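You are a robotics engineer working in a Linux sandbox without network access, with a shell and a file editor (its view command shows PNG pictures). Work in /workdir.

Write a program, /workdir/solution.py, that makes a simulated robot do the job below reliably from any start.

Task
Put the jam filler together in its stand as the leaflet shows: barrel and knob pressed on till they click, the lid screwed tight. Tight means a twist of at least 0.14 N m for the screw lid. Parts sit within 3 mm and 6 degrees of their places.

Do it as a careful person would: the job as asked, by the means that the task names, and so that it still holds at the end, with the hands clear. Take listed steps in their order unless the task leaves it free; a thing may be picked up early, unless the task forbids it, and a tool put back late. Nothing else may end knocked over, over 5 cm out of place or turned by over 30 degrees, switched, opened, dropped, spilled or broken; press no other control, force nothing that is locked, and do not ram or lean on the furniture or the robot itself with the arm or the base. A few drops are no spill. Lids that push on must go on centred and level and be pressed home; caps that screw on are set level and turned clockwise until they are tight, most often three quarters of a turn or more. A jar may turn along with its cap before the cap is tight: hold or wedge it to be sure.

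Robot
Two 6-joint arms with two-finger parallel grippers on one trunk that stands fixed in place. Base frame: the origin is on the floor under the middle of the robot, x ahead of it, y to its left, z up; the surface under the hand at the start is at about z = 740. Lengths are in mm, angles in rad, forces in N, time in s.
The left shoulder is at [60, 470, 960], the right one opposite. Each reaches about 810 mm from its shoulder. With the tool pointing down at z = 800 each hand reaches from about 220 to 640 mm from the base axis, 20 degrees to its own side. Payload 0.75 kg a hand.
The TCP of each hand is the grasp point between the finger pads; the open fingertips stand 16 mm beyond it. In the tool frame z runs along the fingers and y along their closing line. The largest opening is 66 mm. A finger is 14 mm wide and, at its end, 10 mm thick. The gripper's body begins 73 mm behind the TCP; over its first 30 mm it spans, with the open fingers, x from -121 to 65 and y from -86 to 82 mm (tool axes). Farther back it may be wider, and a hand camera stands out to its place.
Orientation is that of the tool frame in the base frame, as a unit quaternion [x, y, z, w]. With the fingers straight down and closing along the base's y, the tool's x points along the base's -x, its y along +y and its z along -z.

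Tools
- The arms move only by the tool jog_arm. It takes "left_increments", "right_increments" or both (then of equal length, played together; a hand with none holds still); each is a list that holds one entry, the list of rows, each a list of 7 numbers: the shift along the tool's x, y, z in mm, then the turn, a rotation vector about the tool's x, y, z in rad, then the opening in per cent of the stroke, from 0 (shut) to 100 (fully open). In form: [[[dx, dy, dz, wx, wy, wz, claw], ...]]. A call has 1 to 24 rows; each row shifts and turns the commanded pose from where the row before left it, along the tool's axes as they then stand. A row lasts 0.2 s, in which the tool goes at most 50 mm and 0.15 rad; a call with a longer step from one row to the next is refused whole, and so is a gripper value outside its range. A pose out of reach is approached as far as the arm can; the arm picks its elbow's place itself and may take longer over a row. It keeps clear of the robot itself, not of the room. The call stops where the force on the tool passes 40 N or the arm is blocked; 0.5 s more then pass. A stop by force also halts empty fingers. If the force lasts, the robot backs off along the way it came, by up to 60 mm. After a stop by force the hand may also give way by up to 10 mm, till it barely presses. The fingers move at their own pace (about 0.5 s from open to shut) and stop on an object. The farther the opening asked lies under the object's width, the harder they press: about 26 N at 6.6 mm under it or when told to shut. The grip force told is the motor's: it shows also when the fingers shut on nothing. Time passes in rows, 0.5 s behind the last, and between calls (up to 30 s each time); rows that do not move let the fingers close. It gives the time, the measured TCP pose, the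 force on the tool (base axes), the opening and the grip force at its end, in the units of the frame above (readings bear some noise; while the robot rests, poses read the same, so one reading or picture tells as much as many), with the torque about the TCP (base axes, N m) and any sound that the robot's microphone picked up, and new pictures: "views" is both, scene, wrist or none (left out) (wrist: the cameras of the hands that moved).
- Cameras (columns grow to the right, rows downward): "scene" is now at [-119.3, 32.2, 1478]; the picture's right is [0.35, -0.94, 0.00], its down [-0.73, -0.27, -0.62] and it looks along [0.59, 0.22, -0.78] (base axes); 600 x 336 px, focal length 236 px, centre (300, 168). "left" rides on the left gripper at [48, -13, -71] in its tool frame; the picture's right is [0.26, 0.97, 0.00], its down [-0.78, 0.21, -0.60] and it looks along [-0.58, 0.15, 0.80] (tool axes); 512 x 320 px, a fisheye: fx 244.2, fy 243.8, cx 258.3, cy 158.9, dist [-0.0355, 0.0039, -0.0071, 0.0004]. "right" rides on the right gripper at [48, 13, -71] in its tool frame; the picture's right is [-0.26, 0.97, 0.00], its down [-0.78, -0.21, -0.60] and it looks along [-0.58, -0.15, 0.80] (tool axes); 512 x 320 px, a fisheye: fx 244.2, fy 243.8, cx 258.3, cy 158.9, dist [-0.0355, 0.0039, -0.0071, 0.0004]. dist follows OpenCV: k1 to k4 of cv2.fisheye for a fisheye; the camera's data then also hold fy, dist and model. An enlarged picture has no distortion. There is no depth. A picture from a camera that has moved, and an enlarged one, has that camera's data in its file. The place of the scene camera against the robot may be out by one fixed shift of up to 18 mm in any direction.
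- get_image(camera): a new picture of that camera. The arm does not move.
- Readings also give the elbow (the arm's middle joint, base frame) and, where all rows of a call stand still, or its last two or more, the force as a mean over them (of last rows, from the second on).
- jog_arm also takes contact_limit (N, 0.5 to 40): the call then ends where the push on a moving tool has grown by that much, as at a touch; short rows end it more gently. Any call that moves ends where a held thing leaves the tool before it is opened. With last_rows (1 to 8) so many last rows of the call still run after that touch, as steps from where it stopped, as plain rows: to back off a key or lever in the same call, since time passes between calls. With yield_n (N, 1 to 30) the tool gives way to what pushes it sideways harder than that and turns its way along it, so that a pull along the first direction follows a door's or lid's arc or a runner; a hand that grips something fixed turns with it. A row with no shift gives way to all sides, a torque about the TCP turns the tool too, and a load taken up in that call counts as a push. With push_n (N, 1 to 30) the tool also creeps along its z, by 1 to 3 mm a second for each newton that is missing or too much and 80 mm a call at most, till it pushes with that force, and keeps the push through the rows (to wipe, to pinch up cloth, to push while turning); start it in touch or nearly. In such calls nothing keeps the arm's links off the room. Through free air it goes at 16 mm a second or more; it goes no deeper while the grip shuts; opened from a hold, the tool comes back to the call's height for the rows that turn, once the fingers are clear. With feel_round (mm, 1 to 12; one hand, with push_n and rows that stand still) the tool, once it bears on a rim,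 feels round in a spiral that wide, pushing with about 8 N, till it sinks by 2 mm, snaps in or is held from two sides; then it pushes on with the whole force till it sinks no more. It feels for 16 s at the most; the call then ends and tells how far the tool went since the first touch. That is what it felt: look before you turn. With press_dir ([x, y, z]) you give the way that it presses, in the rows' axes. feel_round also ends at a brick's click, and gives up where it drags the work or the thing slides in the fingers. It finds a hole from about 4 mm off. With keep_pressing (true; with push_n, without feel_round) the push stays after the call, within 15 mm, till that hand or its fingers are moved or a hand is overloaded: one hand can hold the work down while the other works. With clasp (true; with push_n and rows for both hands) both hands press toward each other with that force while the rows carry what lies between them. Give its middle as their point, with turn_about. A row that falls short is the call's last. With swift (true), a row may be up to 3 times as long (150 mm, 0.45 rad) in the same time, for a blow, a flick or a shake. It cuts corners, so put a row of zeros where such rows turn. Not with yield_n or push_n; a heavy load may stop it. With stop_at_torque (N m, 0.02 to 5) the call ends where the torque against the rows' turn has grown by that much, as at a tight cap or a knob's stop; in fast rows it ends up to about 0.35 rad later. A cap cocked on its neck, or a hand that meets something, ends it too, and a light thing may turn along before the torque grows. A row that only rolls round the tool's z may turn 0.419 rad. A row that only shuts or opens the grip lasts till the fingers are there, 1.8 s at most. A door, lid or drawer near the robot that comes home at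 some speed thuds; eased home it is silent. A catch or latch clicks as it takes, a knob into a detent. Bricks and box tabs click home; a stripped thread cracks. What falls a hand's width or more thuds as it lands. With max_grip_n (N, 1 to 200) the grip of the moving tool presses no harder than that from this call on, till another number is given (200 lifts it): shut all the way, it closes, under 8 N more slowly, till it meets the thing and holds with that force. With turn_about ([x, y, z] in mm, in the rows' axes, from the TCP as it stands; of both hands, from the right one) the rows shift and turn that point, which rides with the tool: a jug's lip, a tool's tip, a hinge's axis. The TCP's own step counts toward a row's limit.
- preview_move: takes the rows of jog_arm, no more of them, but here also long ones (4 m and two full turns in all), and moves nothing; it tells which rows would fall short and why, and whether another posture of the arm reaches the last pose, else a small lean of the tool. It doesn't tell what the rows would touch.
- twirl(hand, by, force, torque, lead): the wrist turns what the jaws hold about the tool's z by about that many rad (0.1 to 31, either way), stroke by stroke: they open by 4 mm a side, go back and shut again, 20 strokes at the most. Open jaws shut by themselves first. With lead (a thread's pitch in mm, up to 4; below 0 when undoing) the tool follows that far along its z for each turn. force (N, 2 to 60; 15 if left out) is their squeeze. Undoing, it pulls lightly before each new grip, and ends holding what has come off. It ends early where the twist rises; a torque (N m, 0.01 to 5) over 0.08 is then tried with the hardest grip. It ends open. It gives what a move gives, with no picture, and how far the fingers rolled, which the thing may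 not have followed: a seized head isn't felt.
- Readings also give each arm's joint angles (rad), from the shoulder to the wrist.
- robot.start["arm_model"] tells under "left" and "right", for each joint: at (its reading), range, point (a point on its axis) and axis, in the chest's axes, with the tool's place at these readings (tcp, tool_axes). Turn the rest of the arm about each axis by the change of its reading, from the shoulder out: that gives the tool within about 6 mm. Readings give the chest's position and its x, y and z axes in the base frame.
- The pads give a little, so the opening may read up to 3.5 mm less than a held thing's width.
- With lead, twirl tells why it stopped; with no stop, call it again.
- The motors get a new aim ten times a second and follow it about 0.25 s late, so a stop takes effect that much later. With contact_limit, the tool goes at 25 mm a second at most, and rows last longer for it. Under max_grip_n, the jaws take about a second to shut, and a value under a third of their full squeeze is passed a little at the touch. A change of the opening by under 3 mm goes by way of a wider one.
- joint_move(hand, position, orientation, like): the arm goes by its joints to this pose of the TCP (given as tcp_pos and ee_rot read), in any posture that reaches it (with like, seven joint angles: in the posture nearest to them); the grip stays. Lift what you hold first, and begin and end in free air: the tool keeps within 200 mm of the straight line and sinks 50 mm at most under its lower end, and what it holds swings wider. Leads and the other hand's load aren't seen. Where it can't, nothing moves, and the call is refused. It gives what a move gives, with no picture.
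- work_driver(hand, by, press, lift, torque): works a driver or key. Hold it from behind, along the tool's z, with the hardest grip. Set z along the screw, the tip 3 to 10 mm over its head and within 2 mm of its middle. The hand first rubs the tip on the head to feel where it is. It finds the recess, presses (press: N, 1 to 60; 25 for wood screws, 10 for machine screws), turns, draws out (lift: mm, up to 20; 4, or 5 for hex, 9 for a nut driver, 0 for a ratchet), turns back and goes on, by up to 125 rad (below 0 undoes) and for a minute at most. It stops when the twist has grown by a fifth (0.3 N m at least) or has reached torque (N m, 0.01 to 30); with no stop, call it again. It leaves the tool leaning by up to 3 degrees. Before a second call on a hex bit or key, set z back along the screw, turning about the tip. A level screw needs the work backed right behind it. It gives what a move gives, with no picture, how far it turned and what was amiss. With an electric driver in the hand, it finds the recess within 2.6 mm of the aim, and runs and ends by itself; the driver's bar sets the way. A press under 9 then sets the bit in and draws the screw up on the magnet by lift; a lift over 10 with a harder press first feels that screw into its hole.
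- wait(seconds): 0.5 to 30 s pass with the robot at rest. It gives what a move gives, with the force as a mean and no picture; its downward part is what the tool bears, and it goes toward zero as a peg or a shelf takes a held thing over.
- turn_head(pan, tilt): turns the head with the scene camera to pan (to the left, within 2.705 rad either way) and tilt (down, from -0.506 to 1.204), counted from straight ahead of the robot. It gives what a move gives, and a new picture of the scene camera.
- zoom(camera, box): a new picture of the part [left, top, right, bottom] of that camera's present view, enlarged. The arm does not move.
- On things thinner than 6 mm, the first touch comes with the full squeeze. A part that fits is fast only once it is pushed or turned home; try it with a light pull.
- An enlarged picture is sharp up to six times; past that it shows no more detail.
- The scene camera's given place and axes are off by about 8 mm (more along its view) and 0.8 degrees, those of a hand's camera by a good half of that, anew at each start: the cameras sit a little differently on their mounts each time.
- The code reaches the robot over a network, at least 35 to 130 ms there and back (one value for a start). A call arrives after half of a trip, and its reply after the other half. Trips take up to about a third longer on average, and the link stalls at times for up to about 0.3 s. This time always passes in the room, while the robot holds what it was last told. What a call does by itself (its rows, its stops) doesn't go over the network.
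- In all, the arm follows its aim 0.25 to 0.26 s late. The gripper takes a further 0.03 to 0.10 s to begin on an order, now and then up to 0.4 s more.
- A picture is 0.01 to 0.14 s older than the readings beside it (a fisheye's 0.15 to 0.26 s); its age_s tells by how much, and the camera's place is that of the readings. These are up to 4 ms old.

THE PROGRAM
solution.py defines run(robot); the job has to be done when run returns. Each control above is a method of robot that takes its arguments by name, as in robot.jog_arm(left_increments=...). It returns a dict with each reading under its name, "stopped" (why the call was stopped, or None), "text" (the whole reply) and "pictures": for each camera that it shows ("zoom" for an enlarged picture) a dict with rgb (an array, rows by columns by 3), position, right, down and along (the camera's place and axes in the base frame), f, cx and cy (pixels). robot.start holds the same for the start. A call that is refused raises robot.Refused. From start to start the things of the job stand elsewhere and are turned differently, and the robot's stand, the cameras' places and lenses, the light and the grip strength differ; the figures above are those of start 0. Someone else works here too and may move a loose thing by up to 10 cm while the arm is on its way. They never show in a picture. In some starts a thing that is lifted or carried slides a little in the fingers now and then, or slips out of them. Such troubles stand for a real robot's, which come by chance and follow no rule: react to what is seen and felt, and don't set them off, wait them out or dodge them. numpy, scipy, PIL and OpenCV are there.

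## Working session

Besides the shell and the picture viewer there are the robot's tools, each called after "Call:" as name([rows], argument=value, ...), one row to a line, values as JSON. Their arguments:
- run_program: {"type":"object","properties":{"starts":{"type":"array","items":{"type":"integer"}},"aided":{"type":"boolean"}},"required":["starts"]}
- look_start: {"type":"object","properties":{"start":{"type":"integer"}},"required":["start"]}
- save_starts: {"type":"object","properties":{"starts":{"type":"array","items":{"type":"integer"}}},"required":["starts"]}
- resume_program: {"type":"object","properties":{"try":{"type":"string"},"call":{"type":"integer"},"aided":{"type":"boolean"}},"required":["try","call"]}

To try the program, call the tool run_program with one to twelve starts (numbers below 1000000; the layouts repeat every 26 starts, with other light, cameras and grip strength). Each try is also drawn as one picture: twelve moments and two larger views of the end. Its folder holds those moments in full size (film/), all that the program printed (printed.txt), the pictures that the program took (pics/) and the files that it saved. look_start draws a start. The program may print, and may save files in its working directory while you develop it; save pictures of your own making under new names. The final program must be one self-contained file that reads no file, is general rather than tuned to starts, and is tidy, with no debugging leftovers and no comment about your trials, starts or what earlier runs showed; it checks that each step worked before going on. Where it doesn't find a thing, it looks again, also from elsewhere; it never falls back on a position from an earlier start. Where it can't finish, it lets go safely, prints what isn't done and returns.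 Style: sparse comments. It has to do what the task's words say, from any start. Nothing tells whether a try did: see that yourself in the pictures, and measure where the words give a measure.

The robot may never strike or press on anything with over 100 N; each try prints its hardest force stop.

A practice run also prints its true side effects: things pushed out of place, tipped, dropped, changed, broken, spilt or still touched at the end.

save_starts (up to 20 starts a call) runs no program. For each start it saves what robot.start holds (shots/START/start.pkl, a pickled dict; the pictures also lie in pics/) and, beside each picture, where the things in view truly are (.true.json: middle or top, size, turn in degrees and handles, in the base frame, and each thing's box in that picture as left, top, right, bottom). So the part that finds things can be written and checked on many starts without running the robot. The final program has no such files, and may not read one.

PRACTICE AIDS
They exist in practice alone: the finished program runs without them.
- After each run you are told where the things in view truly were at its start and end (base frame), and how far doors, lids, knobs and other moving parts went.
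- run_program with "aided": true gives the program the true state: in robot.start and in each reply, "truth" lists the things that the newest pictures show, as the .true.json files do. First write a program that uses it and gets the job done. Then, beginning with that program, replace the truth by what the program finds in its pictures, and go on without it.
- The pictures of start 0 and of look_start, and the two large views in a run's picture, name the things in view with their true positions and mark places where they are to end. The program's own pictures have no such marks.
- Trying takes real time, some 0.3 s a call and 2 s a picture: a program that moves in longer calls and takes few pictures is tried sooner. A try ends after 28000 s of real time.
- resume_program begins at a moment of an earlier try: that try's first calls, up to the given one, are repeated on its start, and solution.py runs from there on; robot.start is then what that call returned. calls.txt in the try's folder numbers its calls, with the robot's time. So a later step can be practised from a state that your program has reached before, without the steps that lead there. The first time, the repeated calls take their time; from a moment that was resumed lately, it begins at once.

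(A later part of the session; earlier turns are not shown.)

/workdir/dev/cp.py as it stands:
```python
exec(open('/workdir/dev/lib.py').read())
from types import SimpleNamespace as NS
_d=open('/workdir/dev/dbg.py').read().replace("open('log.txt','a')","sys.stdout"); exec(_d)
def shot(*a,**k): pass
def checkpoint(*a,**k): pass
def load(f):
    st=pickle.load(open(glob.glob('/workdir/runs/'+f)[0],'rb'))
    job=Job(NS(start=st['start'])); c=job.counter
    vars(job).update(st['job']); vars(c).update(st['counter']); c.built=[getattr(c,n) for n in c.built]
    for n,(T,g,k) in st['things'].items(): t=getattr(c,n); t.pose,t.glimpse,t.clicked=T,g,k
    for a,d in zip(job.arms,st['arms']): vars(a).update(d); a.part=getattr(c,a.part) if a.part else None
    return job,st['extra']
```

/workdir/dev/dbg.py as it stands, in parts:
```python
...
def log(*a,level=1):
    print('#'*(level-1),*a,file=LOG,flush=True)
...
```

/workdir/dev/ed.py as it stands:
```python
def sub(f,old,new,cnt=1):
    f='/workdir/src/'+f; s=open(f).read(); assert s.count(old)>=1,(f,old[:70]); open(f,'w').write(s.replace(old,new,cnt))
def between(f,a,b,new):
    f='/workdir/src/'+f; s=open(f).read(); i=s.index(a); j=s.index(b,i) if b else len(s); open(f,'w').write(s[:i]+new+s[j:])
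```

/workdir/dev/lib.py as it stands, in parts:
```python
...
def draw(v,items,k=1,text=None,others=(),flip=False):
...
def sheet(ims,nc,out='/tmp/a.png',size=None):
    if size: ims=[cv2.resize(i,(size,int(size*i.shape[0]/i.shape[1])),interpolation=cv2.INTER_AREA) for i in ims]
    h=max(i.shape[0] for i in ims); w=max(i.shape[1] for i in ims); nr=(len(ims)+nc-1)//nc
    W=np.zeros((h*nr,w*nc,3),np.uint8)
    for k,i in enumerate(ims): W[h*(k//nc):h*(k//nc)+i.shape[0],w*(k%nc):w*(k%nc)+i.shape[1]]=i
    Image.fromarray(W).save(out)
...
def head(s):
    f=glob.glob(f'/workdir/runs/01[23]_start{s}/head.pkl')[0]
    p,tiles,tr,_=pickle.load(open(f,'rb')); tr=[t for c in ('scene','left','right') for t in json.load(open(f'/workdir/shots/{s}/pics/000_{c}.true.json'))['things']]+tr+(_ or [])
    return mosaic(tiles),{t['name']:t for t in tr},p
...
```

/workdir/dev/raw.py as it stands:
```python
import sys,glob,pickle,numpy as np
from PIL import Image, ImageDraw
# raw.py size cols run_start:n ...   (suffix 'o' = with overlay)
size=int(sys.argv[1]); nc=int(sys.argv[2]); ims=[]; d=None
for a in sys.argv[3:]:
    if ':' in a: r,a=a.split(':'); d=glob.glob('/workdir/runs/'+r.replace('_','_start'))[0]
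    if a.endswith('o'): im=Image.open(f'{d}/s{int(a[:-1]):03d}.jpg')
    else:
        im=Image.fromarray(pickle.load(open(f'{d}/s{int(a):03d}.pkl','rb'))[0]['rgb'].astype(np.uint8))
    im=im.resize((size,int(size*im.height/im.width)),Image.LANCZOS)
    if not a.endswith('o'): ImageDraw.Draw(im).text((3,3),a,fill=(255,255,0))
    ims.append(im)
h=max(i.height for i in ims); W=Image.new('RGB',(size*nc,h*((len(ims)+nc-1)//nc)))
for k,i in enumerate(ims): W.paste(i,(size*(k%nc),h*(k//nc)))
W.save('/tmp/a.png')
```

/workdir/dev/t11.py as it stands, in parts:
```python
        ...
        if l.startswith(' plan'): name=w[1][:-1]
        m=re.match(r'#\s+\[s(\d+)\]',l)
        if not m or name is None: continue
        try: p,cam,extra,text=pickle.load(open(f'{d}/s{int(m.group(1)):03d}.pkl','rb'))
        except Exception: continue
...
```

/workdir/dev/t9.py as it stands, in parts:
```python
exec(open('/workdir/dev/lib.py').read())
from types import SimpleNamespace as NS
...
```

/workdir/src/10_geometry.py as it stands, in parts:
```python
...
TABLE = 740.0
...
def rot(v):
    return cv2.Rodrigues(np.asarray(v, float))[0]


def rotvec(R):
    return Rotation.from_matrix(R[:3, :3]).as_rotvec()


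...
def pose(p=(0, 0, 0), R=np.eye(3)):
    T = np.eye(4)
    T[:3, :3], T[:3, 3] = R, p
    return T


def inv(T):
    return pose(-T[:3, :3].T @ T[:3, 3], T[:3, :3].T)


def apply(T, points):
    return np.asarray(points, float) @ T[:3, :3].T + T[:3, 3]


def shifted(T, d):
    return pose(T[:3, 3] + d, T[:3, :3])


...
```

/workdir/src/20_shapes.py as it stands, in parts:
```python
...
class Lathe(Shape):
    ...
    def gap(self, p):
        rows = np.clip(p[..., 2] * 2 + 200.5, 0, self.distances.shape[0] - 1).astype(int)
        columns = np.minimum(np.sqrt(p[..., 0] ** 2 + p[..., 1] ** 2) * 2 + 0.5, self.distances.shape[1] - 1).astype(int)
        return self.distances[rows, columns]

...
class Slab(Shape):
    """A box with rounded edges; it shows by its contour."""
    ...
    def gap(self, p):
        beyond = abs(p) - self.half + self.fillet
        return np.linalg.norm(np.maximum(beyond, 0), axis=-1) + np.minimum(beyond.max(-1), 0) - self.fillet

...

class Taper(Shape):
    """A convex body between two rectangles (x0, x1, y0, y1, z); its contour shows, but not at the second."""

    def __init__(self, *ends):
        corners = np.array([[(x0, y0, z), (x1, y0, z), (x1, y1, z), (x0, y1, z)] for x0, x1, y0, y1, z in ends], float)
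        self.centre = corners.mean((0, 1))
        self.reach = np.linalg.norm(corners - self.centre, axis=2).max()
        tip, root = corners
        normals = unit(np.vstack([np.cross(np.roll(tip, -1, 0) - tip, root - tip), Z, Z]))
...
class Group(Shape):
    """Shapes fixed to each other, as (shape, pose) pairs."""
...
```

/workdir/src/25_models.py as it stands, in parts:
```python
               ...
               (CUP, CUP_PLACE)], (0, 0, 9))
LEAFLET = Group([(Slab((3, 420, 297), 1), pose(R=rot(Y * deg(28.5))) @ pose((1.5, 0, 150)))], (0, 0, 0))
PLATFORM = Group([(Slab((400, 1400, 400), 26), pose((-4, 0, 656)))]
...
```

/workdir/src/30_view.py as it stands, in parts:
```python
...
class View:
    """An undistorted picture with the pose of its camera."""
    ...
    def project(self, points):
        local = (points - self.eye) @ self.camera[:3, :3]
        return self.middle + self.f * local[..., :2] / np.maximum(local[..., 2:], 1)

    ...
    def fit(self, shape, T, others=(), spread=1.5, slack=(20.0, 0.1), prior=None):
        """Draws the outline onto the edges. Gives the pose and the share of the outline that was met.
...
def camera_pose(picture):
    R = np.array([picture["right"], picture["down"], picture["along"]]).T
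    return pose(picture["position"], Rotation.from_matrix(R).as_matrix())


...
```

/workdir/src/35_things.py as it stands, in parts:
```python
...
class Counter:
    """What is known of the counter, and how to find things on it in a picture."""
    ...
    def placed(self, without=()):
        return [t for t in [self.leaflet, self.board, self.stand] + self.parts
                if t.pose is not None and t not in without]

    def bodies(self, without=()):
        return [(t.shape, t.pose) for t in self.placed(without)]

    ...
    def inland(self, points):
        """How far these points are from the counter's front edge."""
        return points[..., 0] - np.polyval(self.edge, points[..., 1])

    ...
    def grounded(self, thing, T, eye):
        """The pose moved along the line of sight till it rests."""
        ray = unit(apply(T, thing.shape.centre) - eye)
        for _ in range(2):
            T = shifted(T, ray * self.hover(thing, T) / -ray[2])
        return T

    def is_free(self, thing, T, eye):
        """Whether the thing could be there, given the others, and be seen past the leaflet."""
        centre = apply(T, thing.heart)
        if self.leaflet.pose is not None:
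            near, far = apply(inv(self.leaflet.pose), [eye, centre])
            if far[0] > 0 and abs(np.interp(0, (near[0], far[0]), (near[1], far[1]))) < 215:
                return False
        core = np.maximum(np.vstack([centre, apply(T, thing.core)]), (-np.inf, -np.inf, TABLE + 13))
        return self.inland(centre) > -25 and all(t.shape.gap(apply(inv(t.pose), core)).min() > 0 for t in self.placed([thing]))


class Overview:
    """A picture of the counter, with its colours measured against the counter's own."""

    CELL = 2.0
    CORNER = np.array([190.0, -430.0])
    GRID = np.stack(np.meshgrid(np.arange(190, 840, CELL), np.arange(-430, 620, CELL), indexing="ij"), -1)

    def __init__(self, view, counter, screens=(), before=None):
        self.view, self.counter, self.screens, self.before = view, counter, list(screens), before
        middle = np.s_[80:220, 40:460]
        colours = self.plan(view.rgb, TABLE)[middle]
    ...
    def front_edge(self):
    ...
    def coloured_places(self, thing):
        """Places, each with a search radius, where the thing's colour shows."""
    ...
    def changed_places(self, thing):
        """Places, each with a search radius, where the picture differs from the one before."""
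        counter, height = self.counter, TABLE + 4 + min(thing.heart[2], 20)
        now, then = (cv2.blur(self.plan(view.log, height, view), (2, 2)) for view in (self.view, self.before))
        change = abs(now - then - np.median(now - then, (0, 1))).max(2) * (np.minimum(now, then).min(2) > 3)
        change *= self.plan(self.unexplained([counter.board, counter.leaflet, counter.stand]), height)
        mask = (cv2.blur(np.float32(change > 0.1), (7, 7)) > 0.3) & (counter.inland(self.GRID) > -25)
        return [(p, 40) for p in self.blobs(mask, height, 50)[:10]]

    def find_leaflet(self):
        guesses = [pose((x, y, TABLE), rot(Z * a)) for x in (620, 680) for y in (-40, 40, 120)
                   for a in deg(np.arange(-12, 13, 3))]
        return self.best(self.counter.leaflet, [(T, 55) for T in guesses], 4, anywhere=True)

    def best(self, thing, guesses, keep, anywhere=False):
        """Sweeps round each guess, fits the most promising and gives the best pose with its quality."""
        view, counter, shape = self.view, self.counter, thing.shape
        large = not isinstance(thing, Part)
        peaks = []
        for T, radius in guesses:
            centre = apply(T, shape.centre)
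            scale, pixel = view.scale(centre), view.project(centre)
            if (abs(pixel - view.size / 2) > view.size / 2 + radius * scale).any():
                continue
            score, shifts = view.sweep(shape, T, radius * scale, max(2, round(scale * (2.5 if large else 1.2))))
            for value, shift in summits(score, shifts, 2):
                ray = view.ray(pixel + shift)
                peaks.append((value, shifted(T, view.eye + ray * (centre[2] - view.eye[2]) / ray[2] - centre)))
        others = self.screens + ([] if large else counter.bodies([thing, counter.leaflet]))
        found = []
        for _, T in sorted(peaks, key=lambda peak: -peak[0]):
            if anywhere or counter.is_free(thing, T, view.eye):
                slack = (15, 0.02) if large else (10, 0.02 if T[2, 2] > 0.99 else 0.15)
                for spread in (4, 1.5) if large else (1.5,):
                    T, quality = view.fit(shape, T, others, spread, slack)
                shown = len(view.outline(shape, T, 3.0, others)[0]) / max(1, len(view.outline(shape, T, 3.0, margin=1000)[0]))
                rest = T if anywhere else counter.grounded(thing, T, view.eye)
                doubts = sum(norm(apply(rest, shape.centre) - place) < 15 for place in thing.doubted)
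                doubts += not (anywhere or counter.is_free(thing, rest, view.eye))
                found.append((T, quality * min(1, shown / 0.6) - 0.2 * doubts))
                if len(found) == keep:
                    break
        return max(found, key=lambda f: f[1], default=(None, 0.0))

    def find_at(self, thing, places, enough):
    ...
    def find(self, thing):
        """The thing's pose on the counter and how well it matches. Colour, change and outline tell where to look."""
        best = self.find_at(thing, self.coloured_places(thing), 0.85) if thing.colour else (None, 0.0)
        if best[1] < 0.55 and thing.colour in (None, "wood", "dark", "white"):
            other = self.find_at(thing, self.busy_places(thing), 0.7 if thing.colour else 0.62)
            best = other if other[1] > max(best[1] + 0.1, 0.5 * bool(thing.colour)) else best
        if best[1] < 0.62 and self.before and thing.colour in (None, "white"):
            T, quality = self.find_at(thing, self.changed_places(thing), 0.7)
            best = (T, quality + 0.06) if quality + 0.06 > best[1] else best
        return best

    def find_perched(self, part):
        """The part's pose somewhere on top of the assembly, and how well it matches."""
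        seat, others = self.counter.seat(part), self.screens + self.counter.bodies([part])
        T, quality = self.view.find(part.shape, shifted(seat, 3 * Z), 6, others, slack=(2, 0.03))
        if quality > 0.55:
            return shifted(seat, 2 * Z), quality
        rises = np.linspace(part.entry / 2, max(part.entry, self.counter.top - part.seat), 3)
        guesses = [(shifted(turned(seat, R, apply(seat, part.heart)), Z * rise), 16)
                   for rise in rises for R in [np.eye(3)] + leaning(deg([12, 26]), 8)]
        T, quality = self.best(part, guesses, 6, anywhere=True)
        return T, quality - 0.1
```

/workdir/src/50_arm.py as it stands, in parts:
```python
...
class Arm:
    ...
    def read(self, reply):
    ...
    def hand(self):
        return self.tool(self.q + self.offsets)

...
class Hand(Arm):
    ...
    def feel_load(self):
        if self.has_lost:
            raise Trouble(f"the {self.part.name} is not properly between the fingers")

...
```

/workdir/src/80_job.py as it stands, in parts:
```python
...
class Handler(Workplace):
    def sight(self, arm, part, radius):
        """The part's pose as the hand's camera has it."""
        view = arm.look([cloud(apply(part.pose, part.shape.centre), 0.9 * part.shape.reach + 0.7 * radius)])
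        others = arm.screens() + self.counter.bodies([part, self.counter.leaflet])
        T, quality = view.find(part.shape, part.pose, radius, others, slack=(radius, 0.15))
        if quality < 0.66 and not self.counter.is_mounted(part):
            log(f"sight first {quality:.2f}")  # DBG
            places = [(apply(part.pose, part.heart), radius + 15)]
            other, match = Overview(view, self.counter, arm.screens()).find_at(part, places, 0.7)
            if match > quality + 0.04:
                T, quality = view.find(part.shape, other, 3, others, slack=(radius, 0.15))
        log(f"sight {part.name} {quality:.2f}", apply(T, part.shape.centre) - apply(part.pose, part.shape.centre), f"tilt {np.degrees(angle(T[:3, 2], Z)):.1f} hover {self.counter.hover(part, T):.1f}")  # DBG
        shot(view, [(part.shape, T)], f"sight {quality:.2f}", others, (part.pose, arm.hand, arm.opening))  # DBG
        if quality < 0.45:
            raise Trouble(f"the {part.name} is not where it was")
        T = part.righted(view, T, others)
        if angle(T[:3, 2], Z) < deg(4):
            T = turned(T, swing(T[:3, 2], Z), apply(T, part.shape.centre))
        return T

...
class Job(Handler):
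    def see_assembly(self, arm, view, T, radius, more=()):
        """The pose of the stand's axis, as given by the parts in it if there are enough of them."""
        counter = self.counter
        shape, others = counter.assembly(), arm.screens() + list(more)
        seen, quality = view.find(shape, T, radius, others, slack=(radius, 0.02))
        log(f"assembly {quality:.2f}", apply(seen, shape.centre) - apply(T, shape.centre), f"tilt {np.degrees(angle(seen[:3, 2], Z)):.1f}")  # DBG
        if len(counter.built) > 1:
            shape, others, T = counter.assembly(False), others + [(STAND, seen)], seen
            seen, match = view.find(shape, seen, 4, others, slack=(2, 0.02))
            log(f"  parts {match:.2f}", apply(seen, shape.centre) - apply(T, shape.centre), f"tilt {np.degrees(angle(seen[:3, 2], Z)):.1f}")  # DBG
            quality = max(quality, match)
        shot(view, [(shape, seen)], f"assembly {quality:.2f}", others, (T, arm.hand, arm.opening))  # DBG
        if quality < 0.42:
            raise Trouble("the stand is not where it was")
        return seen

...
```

```bash
cd /workdir; python3 dev/summ.py 036 | cut -c1-420; grep -nE 'TROUBLE|plan |survey (nozzle)|\[s[0-9]+\]|sight|SEEK|stand\?|HEARD' runs/036_start139/log.txt | sed -n '14,50p' | cut -c1-130
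```

```text
036_start128 F31.2 sur0.65sta cal0.61rig sig0.04fir loa0.67 ass0.66 ins0.72noz 
    | noz:L70> | noz:R40 i-0.1 | bar:L10> **TROUBLE the barrel is not where it was** | bar:L10> | bar:R10 snap@15 i0.5 | pis:R20 i-0.2 | lid:R30 i6.8 str0/27 T131/0.32 i0.5 | col:L10> | col:R10 i-0.9 | kno:R20 route-2 snap@low i-1.0 DONE
036_start129 F32.7 sur0.7bar cal0.73rig sig0.67lid loa0.66 ass0.69 ins0.72noz 
    | noz:L50> | noz:R40 i-0.0 | bar:L10> | bar:R10 snap@12 i0.5 | pis:L0> | pis:R20 i-0.0 | lid:L10> | lid:R20 i6.5 str8/12 T141/0.27 i-0.2 | col:L10> route-2 | col:R20 i-1.2 | kno:R30 snap@low i-1.4 DONE
036_start130 F32.8 sur0.58sta cal0.71rig sig0.1fir loa0.66 ass0.53 ins0.72lid 
    | noz:L40 i-0.2 | bar:L-90> | bar:L60> | bar:R10 snap@12 i0.2 | pis:R20 i0.1 | lid:L10> **TROUBLE the left arm was stopped (stopped (left hand): the held thing ** | lid:L20> | lid:R10 i6.7 str0/27 T131/0.24 i0.4 | col:L60> | col:L20> | col:R10 **TROUBLE the collar is not where it was** | col:R20 i-1.2 | kno:R20 snap@low i-1.3 DONE
036_start131 F24.4 sur0.53sta cal0.71lef sig0.11fir loa0.71 ass0.62 ins0.72noz 
    | noz:L40 i-0.4 | bar:L0> | bar:R10 snap@9 i0.6 | pis:L0> | pis:R20 i-0.6 | lid:L0> | lid:R20 i6.2 str0/27 T131/0.34 i0.7 | col:L0> | col:R20 i-0.8 | kno:L30> | kno:R20 **TROUBLE the knob is not where it was** | kno:R20 snap@low i-1.5 DONE
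036_start132 F33.2 sur0.71bar cal0.71rig sig0.59lid loa0.61 ass0.62 ins0.61lid 
    | noz:L20 i-0.2 | bar:L30> | bar:L20 snap@15 i-0.1 | pis:L10 i0.4 | lid:L10 i8.0 stl0/27 T132/0.26 i-0.0 | col:R30 i-1.2 | kno:L20 snap@low i-1.7 DONE
036_start133 F31.5 sur0.61col cal0.69rig sig0.68lid loa0.73 ass0.61 ins0.67lid 
    | noz:L40 i-0.4 | bar:L30> | bar:R10 snap@15 i0.3 | pis:L0> | pis:R10 i0.9 | lid:R30 i6.7 str0/27 T131/0.26 i-0.5 | col:L0> route-3 | col:R20 i-0.4 | kno:L20> | kno:R20 snap@low i-1.0 DONE
036_start134 F29.1 sur0.54sta cal0.7lef sig0.1bar loa0.65 ass0.66 ins0.62pis 
    | noz:L50> | noz:R40 i0.6 | bar:L20> **TROUBLE the barrel is not where it was** | bar:L20> | bar:R10 snap@12 i0.4 | pis:L110> | pis:L70> | pis:R10 i0.5 | lid:R30 i6.7 str0/27 T131/0.28 i0.3 | col:L20> | col:R10 route-2 i-1.5 | kno:R30 snap@low i-2.1 DONE
036_start135 F33.6 sur0.6pis cal0.65rig sig0.08fir loa0.69 ass0.52 ins0.65bar 
    | noz:L70> | noz:R40 **TROUBLE the nozzle is not where it was** | noz:R40 i0.4 | bar:L0> | bar:R10 snap@12 i0.7 | pis:L20> | pis:R10 i0.9 | lid:L0> | lid:R20 i7.1 str0/27 T131/0.29 i0.6 | col:R30 i-1.1 | kno:R30 snap@low i-1.2 DONE
036_start136 F32.5 sur0.43sta cal0.64lef sig0.15bar loa0.73 ass0.32 ins0.67lid 
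    | noz:R30 i0.0 | bar:L10> **TROUBLE the barrel is not where it was** | bar:L10> | bar:R10 **TROUBLE the stand is not where it was** | bar:R10 snap@12 i-0.2 | pis:L10> | pis:R10 i-0.1 | lid:L0> route-7 | lid:R30 i6.2 str0/27 T131/0.26 i0.4 | col:L20> route-1 | col:R10 route-8 route-11 i-1.9 | kno:R20 snap@low i-1.8 DONE
036_start137 F32.8 sur0.59bar cal0.68lef sig0.72lid loa0.7 ass0.59 ins0.66noz 
    | noz:L30 i-0.0 | bar:L110> | bar:L60> | bar:R20 snap@15 i0.7 | pis:R10 i0.2 | lid:L0> | lid:R20 i6.4 str0/27 T131/0.31 i0.0 | col:L0> | col:R20 route-0 route-1 i-0.6 | kno:L20> | kno:R20 route-0 snap@low i-1.3 DONE
036_start138 F33.2 sur0.7pis cal0.64lef sig0.6fir loa0.62 ass0.67 ins0.67lid 
    | noz:L-30> | noz:R40 i-0.1 | bar:L10> | bar:R10 snap@12 i0.3 | pis:L120> | pis:R70> | pis:R10 i0.6 | lid:L10> | lid:R10 i5.4 str0/27 T131/0.32 i0.9 | col:R30 i-0.6 | kno:R20 snap@low i-0.9 DONE
036_start139 F32.9 sur0.18noz cal0.71lef sig0.12fir 
    | noz:L-30> **TROUBLE the left arm was stopped (stopped (left hand): the held thing ** **SEEK nozzle right [ 538.1 -168.   740. ]** **SEEK nozzle right [560. -90. 740.]** **SEEK nozzle right [ 560. -330.  740.]** **SEEK nozzle right [350. -90. 740.]** **SEEK nozzle left [ 350. -330.  740.]** **SEEK nozzle left [560. 150. 740.]** **SEEK nozzle left [350. 150. 740.]** **SEEK nozzle left [560. 390. 740.]** **SEEK no
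40: plan nozzle: left grip 0 lean -30 cost 1.7+1.9+10.9 (array([531.9,  18.7, 743.1]), array([-0.9, -0.2,  0.3]))
41: sight nozzle 0.81 [-0.1  0.8  0.4] tilt 0.6 hover 0.4
42:#    [s13]
45: sight nozzle 0.82 [-0.1 -0.1  0.4] tilt 0.8 hover 0.7
46:#    [s14]
53: TROUBLE the left arm was stopped (stopped (left hand): the held thing left the tool; the commanded pose is now the measured on
61: survey nozzle 0.45 None
62:   on the stand? 0.31 [ 469.  -120.3  785.3]
65:#    [s15]
66: SEEK nozzle right [ 538.1 -168.   740. ]
67: survey nozzle 0.49 None
68:#    [s16]
69: SEEK nozzle right [560. -90. 740.]
70: survey nozzle 0.36 None
71:#    [s17]
72: SEEK nozzle right [ 560. -330.  740.]
73: survey nozzle 0.36 None
74:#    [s18]
75: SEEK nozzle right [350. -90. 740.]
76: survey nozzle 0.28 None
77:#    [s19]
78: SEEK nozzle left [ 350. -330.  740.]
79: survey nozzle 0.44 None
80:#    [s20]
81: SEEK nozzle left [560. 150. 740.]
82: survey nozzle 0.35 None
83:#    [s21]
84: SEEK nozzle left [350. 150. 740.]
85: survey nozzle 0.46 None
86:#    [s22]
87: SEEK nozzle left [560. 390. 740.]
88: survey nozzle 0.27 None
89:#    [s23]
90: SEEK nozzle right [350. 390. 740.]
91: survey nozzle 0.27 None
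92:#    [s24]
93: TROUBLE the nozzle is not to be seen
```

```bash
cd /workdir && python3 dev/raw.py 1500 1 036_139:15 && cp /tmp/a.png /tmp/b.png && python3 dev/raw.py 500 3 036_139:21 23 24
```

```text
(no output)
```

View /tmp/b.png

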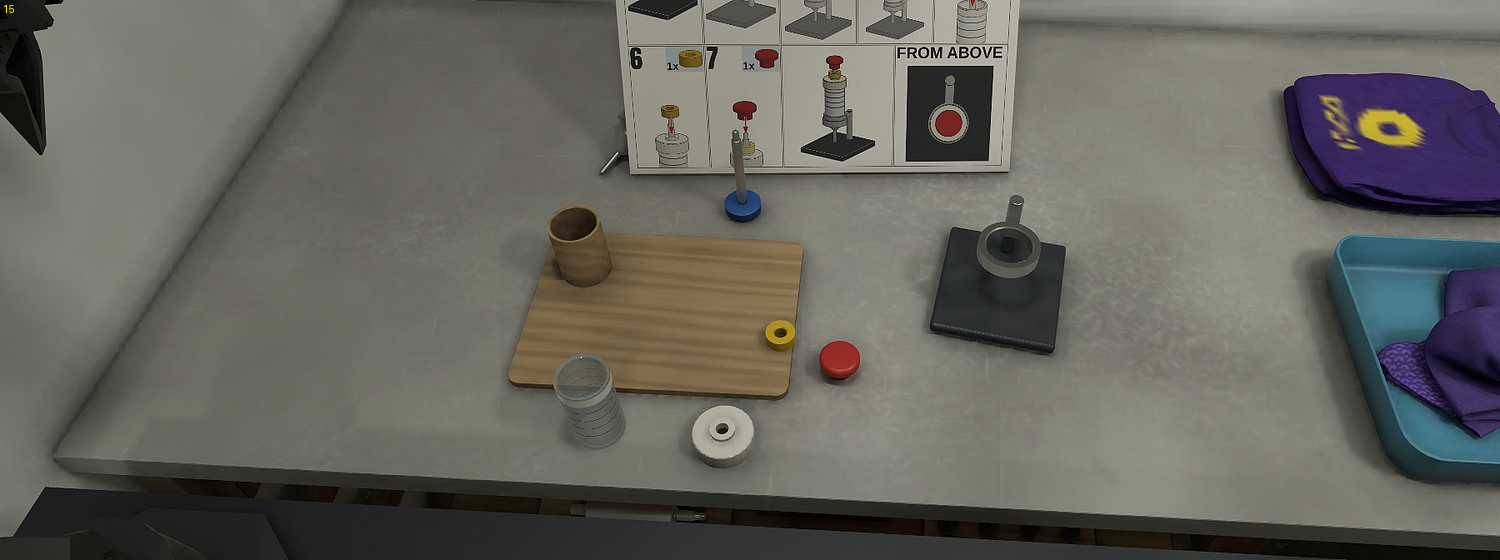

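View /tmp/a.png

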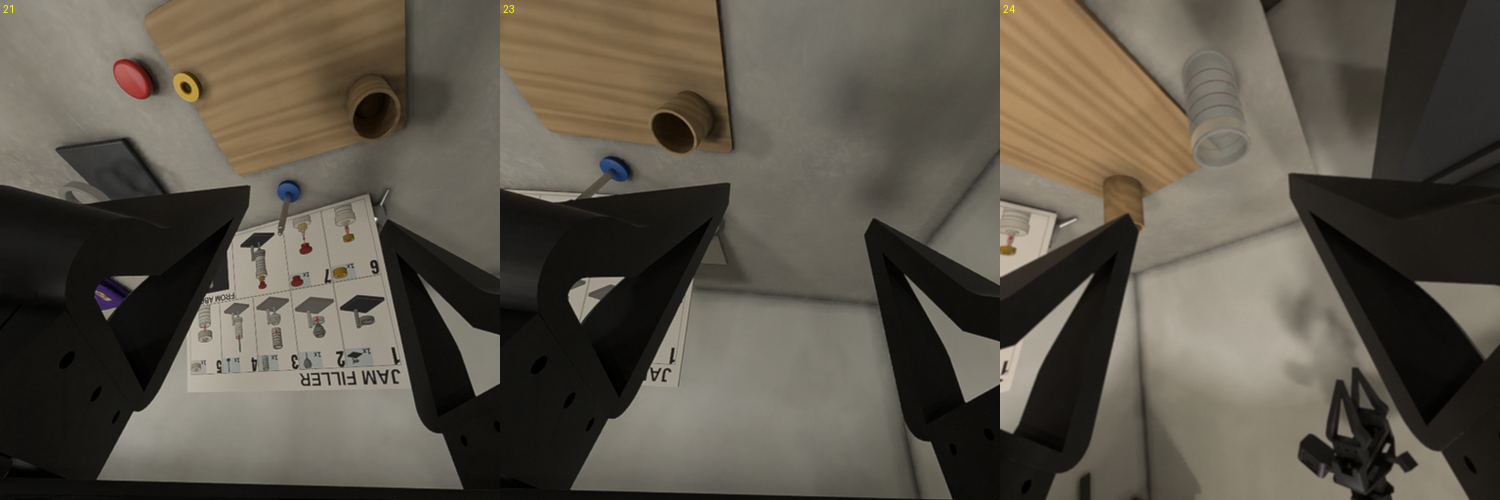

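```bash
cd /workdir && cat > /tmp/sl2.py <<'E'
exec(open('/workdir/dev/cp.py').read())
import re
for d in sorted(glob.glob('/workdir/runs/029*')+glob.glob('/workdir/runs/03[46]*')):
    L=open(d+'/log.txt').read().split('\n'); calls=open(d+'/calls.txt').read().split('\n')
    for i,l in enumerate(L):
        if 'TROUBLE' in l and ('held thing' in l or 'not properly' in l):
            n=int(L[i+1].split()[-1])
            try: job,_=load(f"{d.split('/')[-1]}/cp{n:03d}_trouble.pkl")
            except Exception as e: print(d,'x',e); continue
            arm=next(a for a in job.arms if a.part); nm=arm.part.name
            pre=[x for x in L[:i] if x.startswith(' survey '+nm)][-1][8:]; post=[x for x in L[i:] if x.startswith(' survey '+nm)][0][8:]
            P=apply(arm.hand@arm.held,arm.part.rims)
            print(d[-12:],arm.side,re.sub('array|\s+',' ',pre),'| hand stopped with part at',P.mean(0).round(),'bottom',round(P[:,2].min()-740),'|',re.sub('array|\s+',' ',post),'|',[c.split(' ',1)[1] for c in calls[n-4:n]])
E
python3 /tmp/sl2.py
```

```text
/029_start18 left barrel 0.68 ( ([357.9, 385.1, 780.3]), 1) | hand stopped with part at [291.  37. 855.] bottom 75 | barrel 0.80 ( ([380.9, 159.1, 789.1]), 0) | ['227.4 s jog_arm', '228.3 s jog_arm', '229.3 s joint_move', '231.8 s joint_move']
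/029_start18 left barrel 0.80 ( ([380.9, 159.1, 789.1]), 0) | hand stopped with part at [382. 160. 857.] bottom 77 | barrel 0.78 ( ([376.7, 151.6, 789.1]), 0) | ['275.0 s jog_arm', '276.5 s jog_arm', '277.5 s jog_arm', '278.4 s joint_move']
/workdir/runs/034_start105 x list index out of range
034_start108 left nozzle 0.72 ( ([680.6, 55.9, 781. ]), 1) | hand stopped with part at [541.  21. 835.] bottom 58 | nozzle 0.40 None | ['103.8 s jog_arm', '105.0 s jog_arm', '106.0 s joint_move', '108.2 s joint_move']
/workdir/runs/034_start112 x list index out of range
/workdir/runs/034_start112 x list index out of range
/workdir/runs/034_start114 x list index out of range
036_start130 left lid 0.79 ( ([406.2, 334.6, 751.3]), 1) | hand stopped with part at [373. -11. 827.] bottom 74 | lid 0.84 ( ([429.6, 204.3, 760.2]), 0) | ['380.6 s jog_arm', '381.6 s jog_arm', '382.7 s joint_move', '385.2 s joint_move']
036_start139 left nozzle 0.70 ( ([592.9, 267.6, 781. ]), 1) | hand stopped with part at [562. 250. 830.] bottom 39 | nozzle 0.45 None | ['112.8 s jog_arm', '114.3 s jog_arm', '115.3 s jog_arm', '116.9 s joint_move']/tmp/sl2.py:13: SyntaxWarning: invalid escape sequence '\s'
  print(d[-12:],arm.side,re.sub('array|\s+',' ',pre),'| hand stopped with part at',P.mean(0).round(),'bottom',round(P[:,2].min()-740),'|',re.sub('array|\s+',' ',post),'|',[c.split(' ',1)[1] for c in calls[n-4:n]])
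/tmp/sl2.py:13: SyntaxWarning: invalid escape sequence '\s'
  print(d[-12:],arm.side,re.sub('array|\s+',' ',pre),'| hand stopped with part at',P.mean(0).round(),'bottom',round(P[:,2].min()-740),'|',re.sub('array|\s+',' ',post),'|',[c.split(' ',1)[1] for c in calls[n-4:n]])
```

```bash
cd /workdir && grep -nE 'TROUBLE|plan |survey stand|\[s[0-9]+\]|assembly|parts|route|gauge|calibrate|adjust' runs/036_start136/log.txt | cut -c1-120 | sed -n '1,8p;24,62p' | paste - - | cut -c1-200; grep -h "survey stand" runs/03[456]*/log.txt | awk '{print $3}' | sort | head -20 | tr '\n' ' '; echo; grep -h "^ assembly" runs/03[456]*/log.txt | awk '{print $2}' | sort | head -30 | tr '\n' ' '
```

```text
2: survey stand 0.80 [ 418.6 -105.4  738.8]	10:#    [s1]
11: gauge right 0.72 [-2.6 -2.4 -0.1]	12:#    [s2]
13: calibrate right 0.71 [-6.1 -6.6 -3.9] [-1.   0.9 -0.6]	14:#    [s3]
15: adjust [ 0.  -0.1 -0.1  0.2 -1.2 -0.5 -0.   0.  -0.   0.  -0.  -0. ] [-0.2  0.7 -0.3] [0. 0. 0.] cost 0.1	16: gauge right 0.75 [-3.  -2.5  0.6]
32:#    [s10]	33: calibrate left 0.72 [-2.  -5.3  1.9] [-0.6 -0.   0. ]
34:#    [s11]	35: adjust [ 0.2 -0.1  0.   0.4 -1.5 -0.8  0.9 -0.   0.2 -1.5 -0.2  0.5] [-0.4  1.2 -2.4] [-0.1  0.1  0.2] cost 3.0
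36: calibrate left 0.72 [ 1.8  4.6 -1.3] [ 0.5 -0.3 -0.2]	37:#    [s12]
38: adjust [ 0.4 -0.1  0.   0.4 -1.5 -0.9  0.6 -0.3  0.5 -1.6 -0.   0.1] [-1.4  1.9 -2.3] [-0.1  0.1  0.3] cost 4.4	39: checkpoint calibrated 55
40: plan nozzle: right grip 0 lean 30 cost 0.5+3.2+0.0 None	42:#    [s13]
45:#    [s14]	50:#    [s15]
51: assembly 0.73 [-0.6 -0.7  0.5] tilt 0.1	52:#    [s16]
60:#    [s17]	61: assembly 0.73 [-0.2 -0.1 -0.2] tilt 0.2
62:#    [s18]	79: assembly 0.79 [0.3 0.6 0.3] tilt 0.1
80:#    [s19]	82:#    [s20]
83: plan barrel: left grip 0 lean 10 cost 0.2+0.0+3.3 (array([314., -24., 740.]), array([0., 0., 1.]))	86:#    [s21]
87: TROUBLE the barrel is not where it was	90: survey stand 0.43 [ 415.8 -100.5  737.3]
98:#    [s22]	99: plan barrel: left grip 0 lean 10 cost 0.0+0.0+3.3 (array([326., -24., 740.]), array([0., 0., 1.]))
101:#    [s23]	105:#    [s24]
113:#    [s25]	122: plan barrel: right grip 0 lean 10 cost 0.0+0.1+0.0 None
124:#    [s26]	129:#    [s27]
134:#    [s28]	135: assembly 0.32 [ 0.7  0.6 -2. ] tilt 0.8
136:#    [s29]	137: TROUBLE the stand is not where it was
140: survey stand 0.71 [ 415.6 -102.3  736.4]	145:#    [s30]
146: plan barrel: right grip 0 lean 10 cost 0.0+0.1+0.0 None	
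0.43 0.44 0.53 0.53 0.53 0.54 0.55 0.58 0.60 0.61 0.61 0.62 0.62 0.63 0.64 0.64 0.64 0.64 0.65 0.65 
0.32 0.51 0.52 0.53 0.54 0.56 0.56 0.57 0.57 0.57 0.57 0.57 0.58 0.58 0.58 0.59 0.59 0.59 0.59 0.59 0.60 0.60 0.60 0.60 0.60 0.60 0.61 0.61 0.61 0.61 
```

```bash
cd /workdir && python3 - <<'E'
from PIL import Image
d='runs/036_start136/'
a=Image.open(d+'s022.jpg'); print(a.size); a=a.crop((850,250,1400,650)).resize((688,500))
W=Image.new('RGB',(1688,500)); W.paste(a,(0,0)); W.paste(Image.open(d+'s029.jpg').resize((500,500)),(688,0)); W.paste(Image.open(d+'s032.jpg').resize((500,500)),(1188,0)); W.save('/tmp/a.png')
E
```

```text
(1800, 672)
```

View /tmp/a.png

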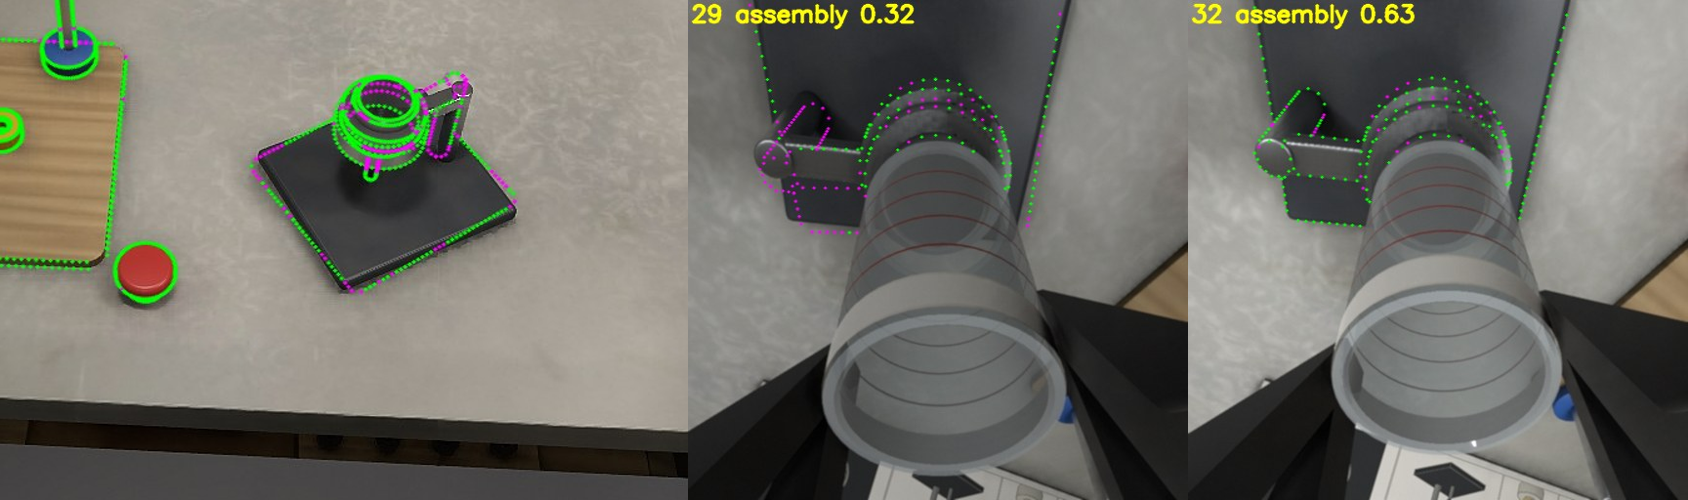

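```bash
cd /workdir && cat > /tmp/e.py <<'E'
exec(open('/workdir/dev/ed.py').read())
sub('35_things.py','slack = (15, 0.02) if large','slack = (15, (0.02, 0.02, 0.1)) if large')
sub('35_things.py','for spread in (4, 1.5) if large else (1.5,):','for spread in (6, 3, 1.5) if large else (1.5,):')
sub('35_things.py','''        best = self.find_at(thing, self.coloured_places(thing), 0.85) if thing.colour else (None, 0.0)
''','''        best = self.best(thing, [(thing.pose, 15)], 2) if thing.pose is not None else (None, 0.0)
        if thing.colour and best[1] < 0.65:
            best = max(best, self.find_at(thing, self.coloured_places(thing), 0.85), key=lambda found: found[1])
''')
sub('80_job.py','seen, quality = view.find(shape, T, radius, others, slack=(radius, 0.02))','seen, quality = view.find(shape, T, radius, others, slack=(radius, (0.02, 0.02, 0.04)))')
E
python3 /tmp/e.py; cat > dev/t15.py <<'E'
exec(open('/workdir/dev/lib.py').read())
import re
def log(*a,**k): pass
for d in sorted(glob.glob('/workdir/runs/03[56]_start*'))[int(sys.argv[1])::2]:
    L=open(d+'/log.txt').read().split('\n'); q0=None; out=d[-3:]; n=0
    for l in L:
        if l.startswith(' survey stand'): q0=float(l.split()[2])
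        m=re.match(r'#\s+\[s(\d+)\]',l)
        if m and q0 is not None:
            if q0<0.64 and n<2:
                n+=1; p,cam,_,_=pickle.load(open(f'{d}/s{int(m.group(1)):03d}.pkl','rb')); v=View(p,cam); c=Counter(); o=Overview(v,c); c.edge=o.front_edge(); c.leaflet.pose=o.find_leaflet()[0]
                T,qb=o.find(c.board); c.board.pose=c.grounded(c.board,T,v.eye); T,q=o.find(c.stand); out+=f' s{m.group(1)} {q0}->{q:.2f} (b{qb:.2f} yaw {np.degrees(np.arctan2(T[1,0],T[0,0])):.0f})'
            q0=None
    if n: print(out,flush=True)
E
export OMP_NUM_THREADS=1; (python3 dev/t15.py 0 > /tmp/q0 & python3 dev/t15.py 1 > /tmp/q1; wait); cat /tmp/q0 /tmp/q1
```

```text
124 s49 0.63->0.63 (b0.80 yaw -5)
126 s32 0.62->0.62 (b0.80 yaw 12) s49 0.61->0.61 (b0.78 yaw 12)
130 s47 0.61->0.61 (b0.76 yaw -121) s72 0.58->0.58 (b0.82 yaw -121)
134 s25 0.54->0.67 (b0.74 yaw -16)
136 s22 0.43->0.71 (b0.74 yaw -152)
131 s78 0.53->0.53 (b0.83 yaw -91)
137 s1 0.62->0.79 (b0.73 yaw -71)
```

```bash
cd /workdir && python3 - <<'E'
import json,glob
for s in (1,2,9):
    for t in json.load(open(f'shots/{s}/pics/000_scene.true.json'))['things']:
        if 'leaflet' in t['name']: print(t)
E
grep -n "" runs/036_start139/calls.txt | sed -n 66,78p | tr '\n' ';'; sed -n 1,40p dev/x.py
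```

```text
{'name': 'filler leaflet', 'centre': [722.0, 106.0, 873.0], 'size': [420.0, 193.0, 265.0], 'yaw': -91.0, 'tilt': 0, 'foot_top_z': [740.0, 1005.0], 'box': [165, 45, 288, 134]}
{'name': 'filler leaflet', 'centre': [737.0, 69.0, 873.0], 'size': [420.0, 193.0, 265.0], 'yaw': -86.0, 'tilt': 0, 'foot_top_z': [740.0, 1005.0], 'box': [304, 31, 417, 119]}
66:66 111.2 s jog_arm;67:67 112.0 s jog_arm;68:68 112.8 s jog_arm;69:69 114.3 s jog_arm;70:70 115.3 s jog_arm;71:71 116.9 s joint_move;72:72 118.5 s wait;73:73 120.1 s wait;74:74 121.0 s jog_arm;75:75 122.0 s joint_move;76:76 123.5 s joint_move;77:77 125.0 s joint_move;78:78 126.1 s turn_head;def run(robot):
    robot.wait(seconds=0.5)
```

```bash
cd /workdir && cat > /tmp/e.py <<'E'
exec(open('/workdir/dev/ed.py').read())
sub('20_shapes.py','''class Taper(Shape):''','''class Sheet(Slab):
    """A slab that is thin along x."""

    def hides(self, points, eye):
        share = eye[0] / (eye[0] - points[:, 0] + 1e-9)
        crossing = eye + share[:, None] * (points - eye)
        return (share > 0) & (share < 1) & (abs(crossing[:, 1:]) < self.half[1:] + 2).all(1) & (abs(points[:, 0]) > 2)


class Taper(Shape):''')
sub('25_models.py','LEAFLET = Group([(Slab(','LEAFLET = Group([(Sheet(')
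between('35_things.py','''    def is_free(self, thing, T, eye):''','''

class Overview''','''    def is_free(self, thing, T, eye):
        """Whether the thing could be there, given the others, and be seen past the leaflet."""
        centre = apply(T, thing.heart)
        core = np.maximum(np.vstack([centre, apply(T, thing.core)]), (-np.inf, -np.inf, TABLE + 13))
        if self.leaflet.pose is not None:
            near, far = apply(inv(self.leaflet.pose), eye), apply(inv(self.leaflet.pose), core)
            crossing = near[1] + (far[:, 1] - near[1]) * near[0] / (near[0] - far[:, 0])
            if ((far[:, 0] > 0) & (abs(crossing) < 212)).mean() > 0.75:
                return False
        return self.inland(centre) > -25 and all(t.shape.gap(apply(inv(t.pose), core)).min() > 0 for t in self.placed([thing]))
''')
sub('35_things.py','counter.bodies([thing, counter.leaflet]))','counter.bodies([thing]))')
sub('80_job.py','self.counter.bodies([part, self.counter.leaflet])','self.counter.bodies([part])')
E
cp -r src bak/src_036; python3 /tmp/e.py; cat > /tmp/t16.py <<'E'
exec(open('/workdir/dev/cp.py').read())
run,cp,n,name=sys.argv[1:5]
job,_=load(f'{run}/cp{cp}*'); c=job.counter; part=getattr(c,name)
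p,cam,_,_=pickle.load(open(f'/workdir/runs/{run}/s{int(n):03d}.pkl','rb')); v=View(p,cam)
p1=pickle.load(open(f'/workdir/runs/{run}/s001.pkl','rb'))[0]
o=Overview(v,c,before=View(p1,job.head@camera_pose(p1))); part.pose=None
pl=o.changed_places(part); print([p[0].round() for p in pl]); print('leaflet',c.leaflet.pose[:3,3],c.leaflet.pose[:2,0])
T,q=o.find_at(part,pl,0.7); print(q,apply(T,part.shape.centre),T[:3,2])
px=v.project(pl[int(sys.argv[5]) if len(sys.argv)>5 else 0][0]).astype(int)
im=draw(v,[(part.shape,T),(LEAFLET,c.leaflet.pose)],3)
x,y=px*3; sheet([im[max(0,y-300):y+300,max(0,x-400):x+400]],1)
E
export OMP_NUM_THREADS=1; ls runs/036_start139/cp*; python3 /tmp/t16.py 036_start139 072 15 nozzle
```

```text
runs/036_start139/cp055_calibrated.pkl
runs/036_start139/cp071_trouble.pkl
runs/036_start139/cp122_trouble.pkl
runs/036_start139/cp172_trouble.pkl
runs/036_start139/cp218_trouble.pkl
runs/036_start139/cp265_trouble.pkl
runs/036_start139/cp316_trouble.pkl
runs/036_start139/cp366_trouble.pkl
runs/036_start139/cp416_trouble.pklTraceback (most recent call last):
  File "/tmp/t16.py", line 3, in <module>
    job,_=load(f'{run}/cp{cp}*'); c=job.counter; part=getattr(c,name)
          ~~~~^^^^^^^^^^^^^^^^^^
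  File "<string>", line 7, in load
IndexError: list index out of range
```

```bash
cd /workdir && export OMP_NUM_THREADS=1; python3 /tmp/t16.py 036_start139 122 15 nozzle
```

```text
[array([590., 272., 764.]), array([731.,  46., 764.]), array([819., 205., 764.]), array([831., -76., 764.]), array([750., -18., 764.]), array([623.,  -1., 764.]), array([692., 235., 764.]), array([802., 298., 764.]), array([688., -69., 764.]), array([639., -79., 764.])]
leaflet [638.3  54.5 740. ] [1.  0.1]
0.25920647653585777 [614.9  40.5 766.8] [-0. -0.  1.]
```

```bash
cd /workdir && export OMP_NUM_THREADS=1; sed -i 's/self.unexplained(\[counter.board, counter.leaflet, counter.stand\])/self.unexplained([counter.board, counter.stand])/' src/35_things.py; python3 /tmp/t16.py 036_start139 122 15 nozzle
```

```text
[array([586., 274., 764.]), array([329., 300., 764.])]
leaflet [638.3  54.5 740. ] [1.  0.1]
0.20600209273665965 [311.  279.9 776.5] [0. 0. 1.]
```

View /tmp/a.png

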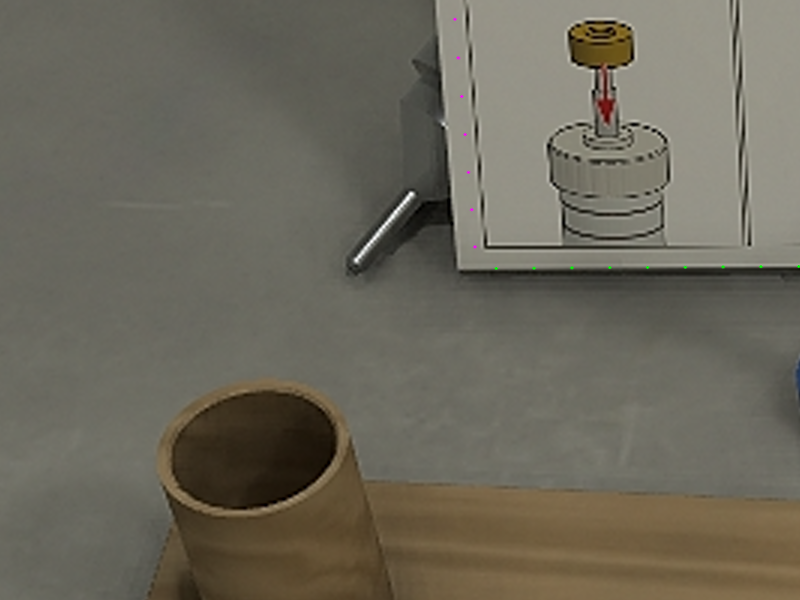

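```bash
cd /workdir && cat > /tmp/t17.py <<'E'
exec(open('/workdir/dev/cp.py').read())
for d in sorted(glob.glob('/workdir/runs/036*')):
    job,_=load(d.split('/')[-1]+'/cp*calibrated*'); c=job.counter
    p=pickle.load(open(d+'/s001.pkl','rb'))[0]; v=View(p,job.head@camera_pose(p)); T0=c.leaflet.pose
    q0=v.fit(LEAFLET,T0,spread=0.3,slack=(0.01,1e-5))[1]
    out=f'{d[-3:]} {T0[:2,3]} tilt {np.degrees(rotvec(T0))} q{q0:.2f}'
    L=pose((*T0[:2,3],TABLE),rot(Z*np.arctan2(T0[1,0],T0[0,0])))
    for sl in (((15,15,1),(0.002,0.002,0.05)),((15,15,1),(0.002,0.05,0.05))):
        T,q=max((v.fit(LEAFLET,shifted(L,(a,b,0)),spread=s,slack=sl) for a in(-8,0,8) for b in(-8,0,8) for s in (3,)),key=lambda f:f[1]); out+=f' | {q:.2f} {(T-T0)[:3,3]} {np.degrees(rotvec(T))}'
    print(out)
E
OMP_NUM_THREADS=1 python3 /tmp/t17.py
```

```text
128 [646.6  84. ] tilt [ 0.   1.  -3.5] q0.28 | 0.92 [-6.2 -5.   1.5] [ 0.  -0.  -3.5] | 0.90 [-5.6 -5.   0.9] [ 0.  -0.8 -3.4]
129 [721.8 -26.5] tilt [0.3 0.2 9.2] q0.48 | 0.88 [-2.4  3.1 -0.3] [0. 0. 8.] | 0.96 [ 3.8 -7.9 -0.5] [0.3 3.1 8.6]
130 [711.2   7. ] tilt [-0.4  0.5  8.9] q0.49 | 0.91 [ 2.7 -8.7 -1.1] [0.  0.  9.3] | 0.97 [ 1.9 -9.1 -0.3] [0.2 2.3 9.7]
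131 [651.   76.8] tilt [0.3 0.8 4.4] q0.25 | 0.78 [ 1.7  5.1 -1.8] [-0.   0.   4.1] | 0.94 [ 0.7  4.6 -0.9] [0.1 2.9 4.3]
132 [629.  106.6] tilt [ 0.4  1.3 -0.3] q0.54 | 0.81 [ 1.4  1.9 -1.3] [-0.   0.  -0.8] | 0.91 [ 0.3  1.8 -0.3] [-0.   2.2 -0.8]
133 [656.1 177.8] tilt [ 0.4  0.7 -1.3] q0.32 | 0.97 [-0.5  3.8  0.5] [ 0.   0.  -1.7] | 0.98 [-4.2  3.8 -0.1] [-0.   1.4 -1.7]
134 [722.6  68.4] tilt [ 0.5  0.8 -0.1] q0.73 | 0.91 [-5.3 -0.1  0.3] [ 0.   0.  -0.6] | 0.91 [-5.3 -0.1  0.4] [ 0.   0.1 -0.6]
135 [652.6  37.9] tilt [-1.4  0.6 -3.4] q0.25 | 0.60 [ 1.5 -5.2 -1.3] [-0.  0. -2.] | 0.73 [ 0.4 -4.5 -0.4] [-0.1  3.9 -2.1]
136 [643.1  94.3] tilt [-0.4  1.3  1. ] q0.29 | 0.94 [ 1.4  3.8 -1.4] [-0.   0.   1.4] | 0.98 [ 0.3  3.8 -0.4] [-0.   1.6  1.5]
137 [664.9  78.1] tilt [-0.3  1.1  6.7] q0.30 | 0.90 [ 0.7 -6.7  0. ] [0. 0. 7.] | 0.91 [ 0.4 -6.8  0.3] [0.  0.4 7. ]
138 [664.5 -28.8] tilt [-0.   0.6  3.6] q0.90 | 0.93 [ 1.2 -0.1 -1. ] [0.  0.  3.6] | 0.96 [ 0.3 -0.2 -0.3] [0.1 1.4 3.7]
139 [638.3  54.5] tilt [-0.4  0.6  3.6] q0.35 | 0.91 [-0.1  5.2 -0.3] [-0.  0.  4.] | 0.92 [-0.6  5.1  0.1] [0.  0.7 4.1]
```

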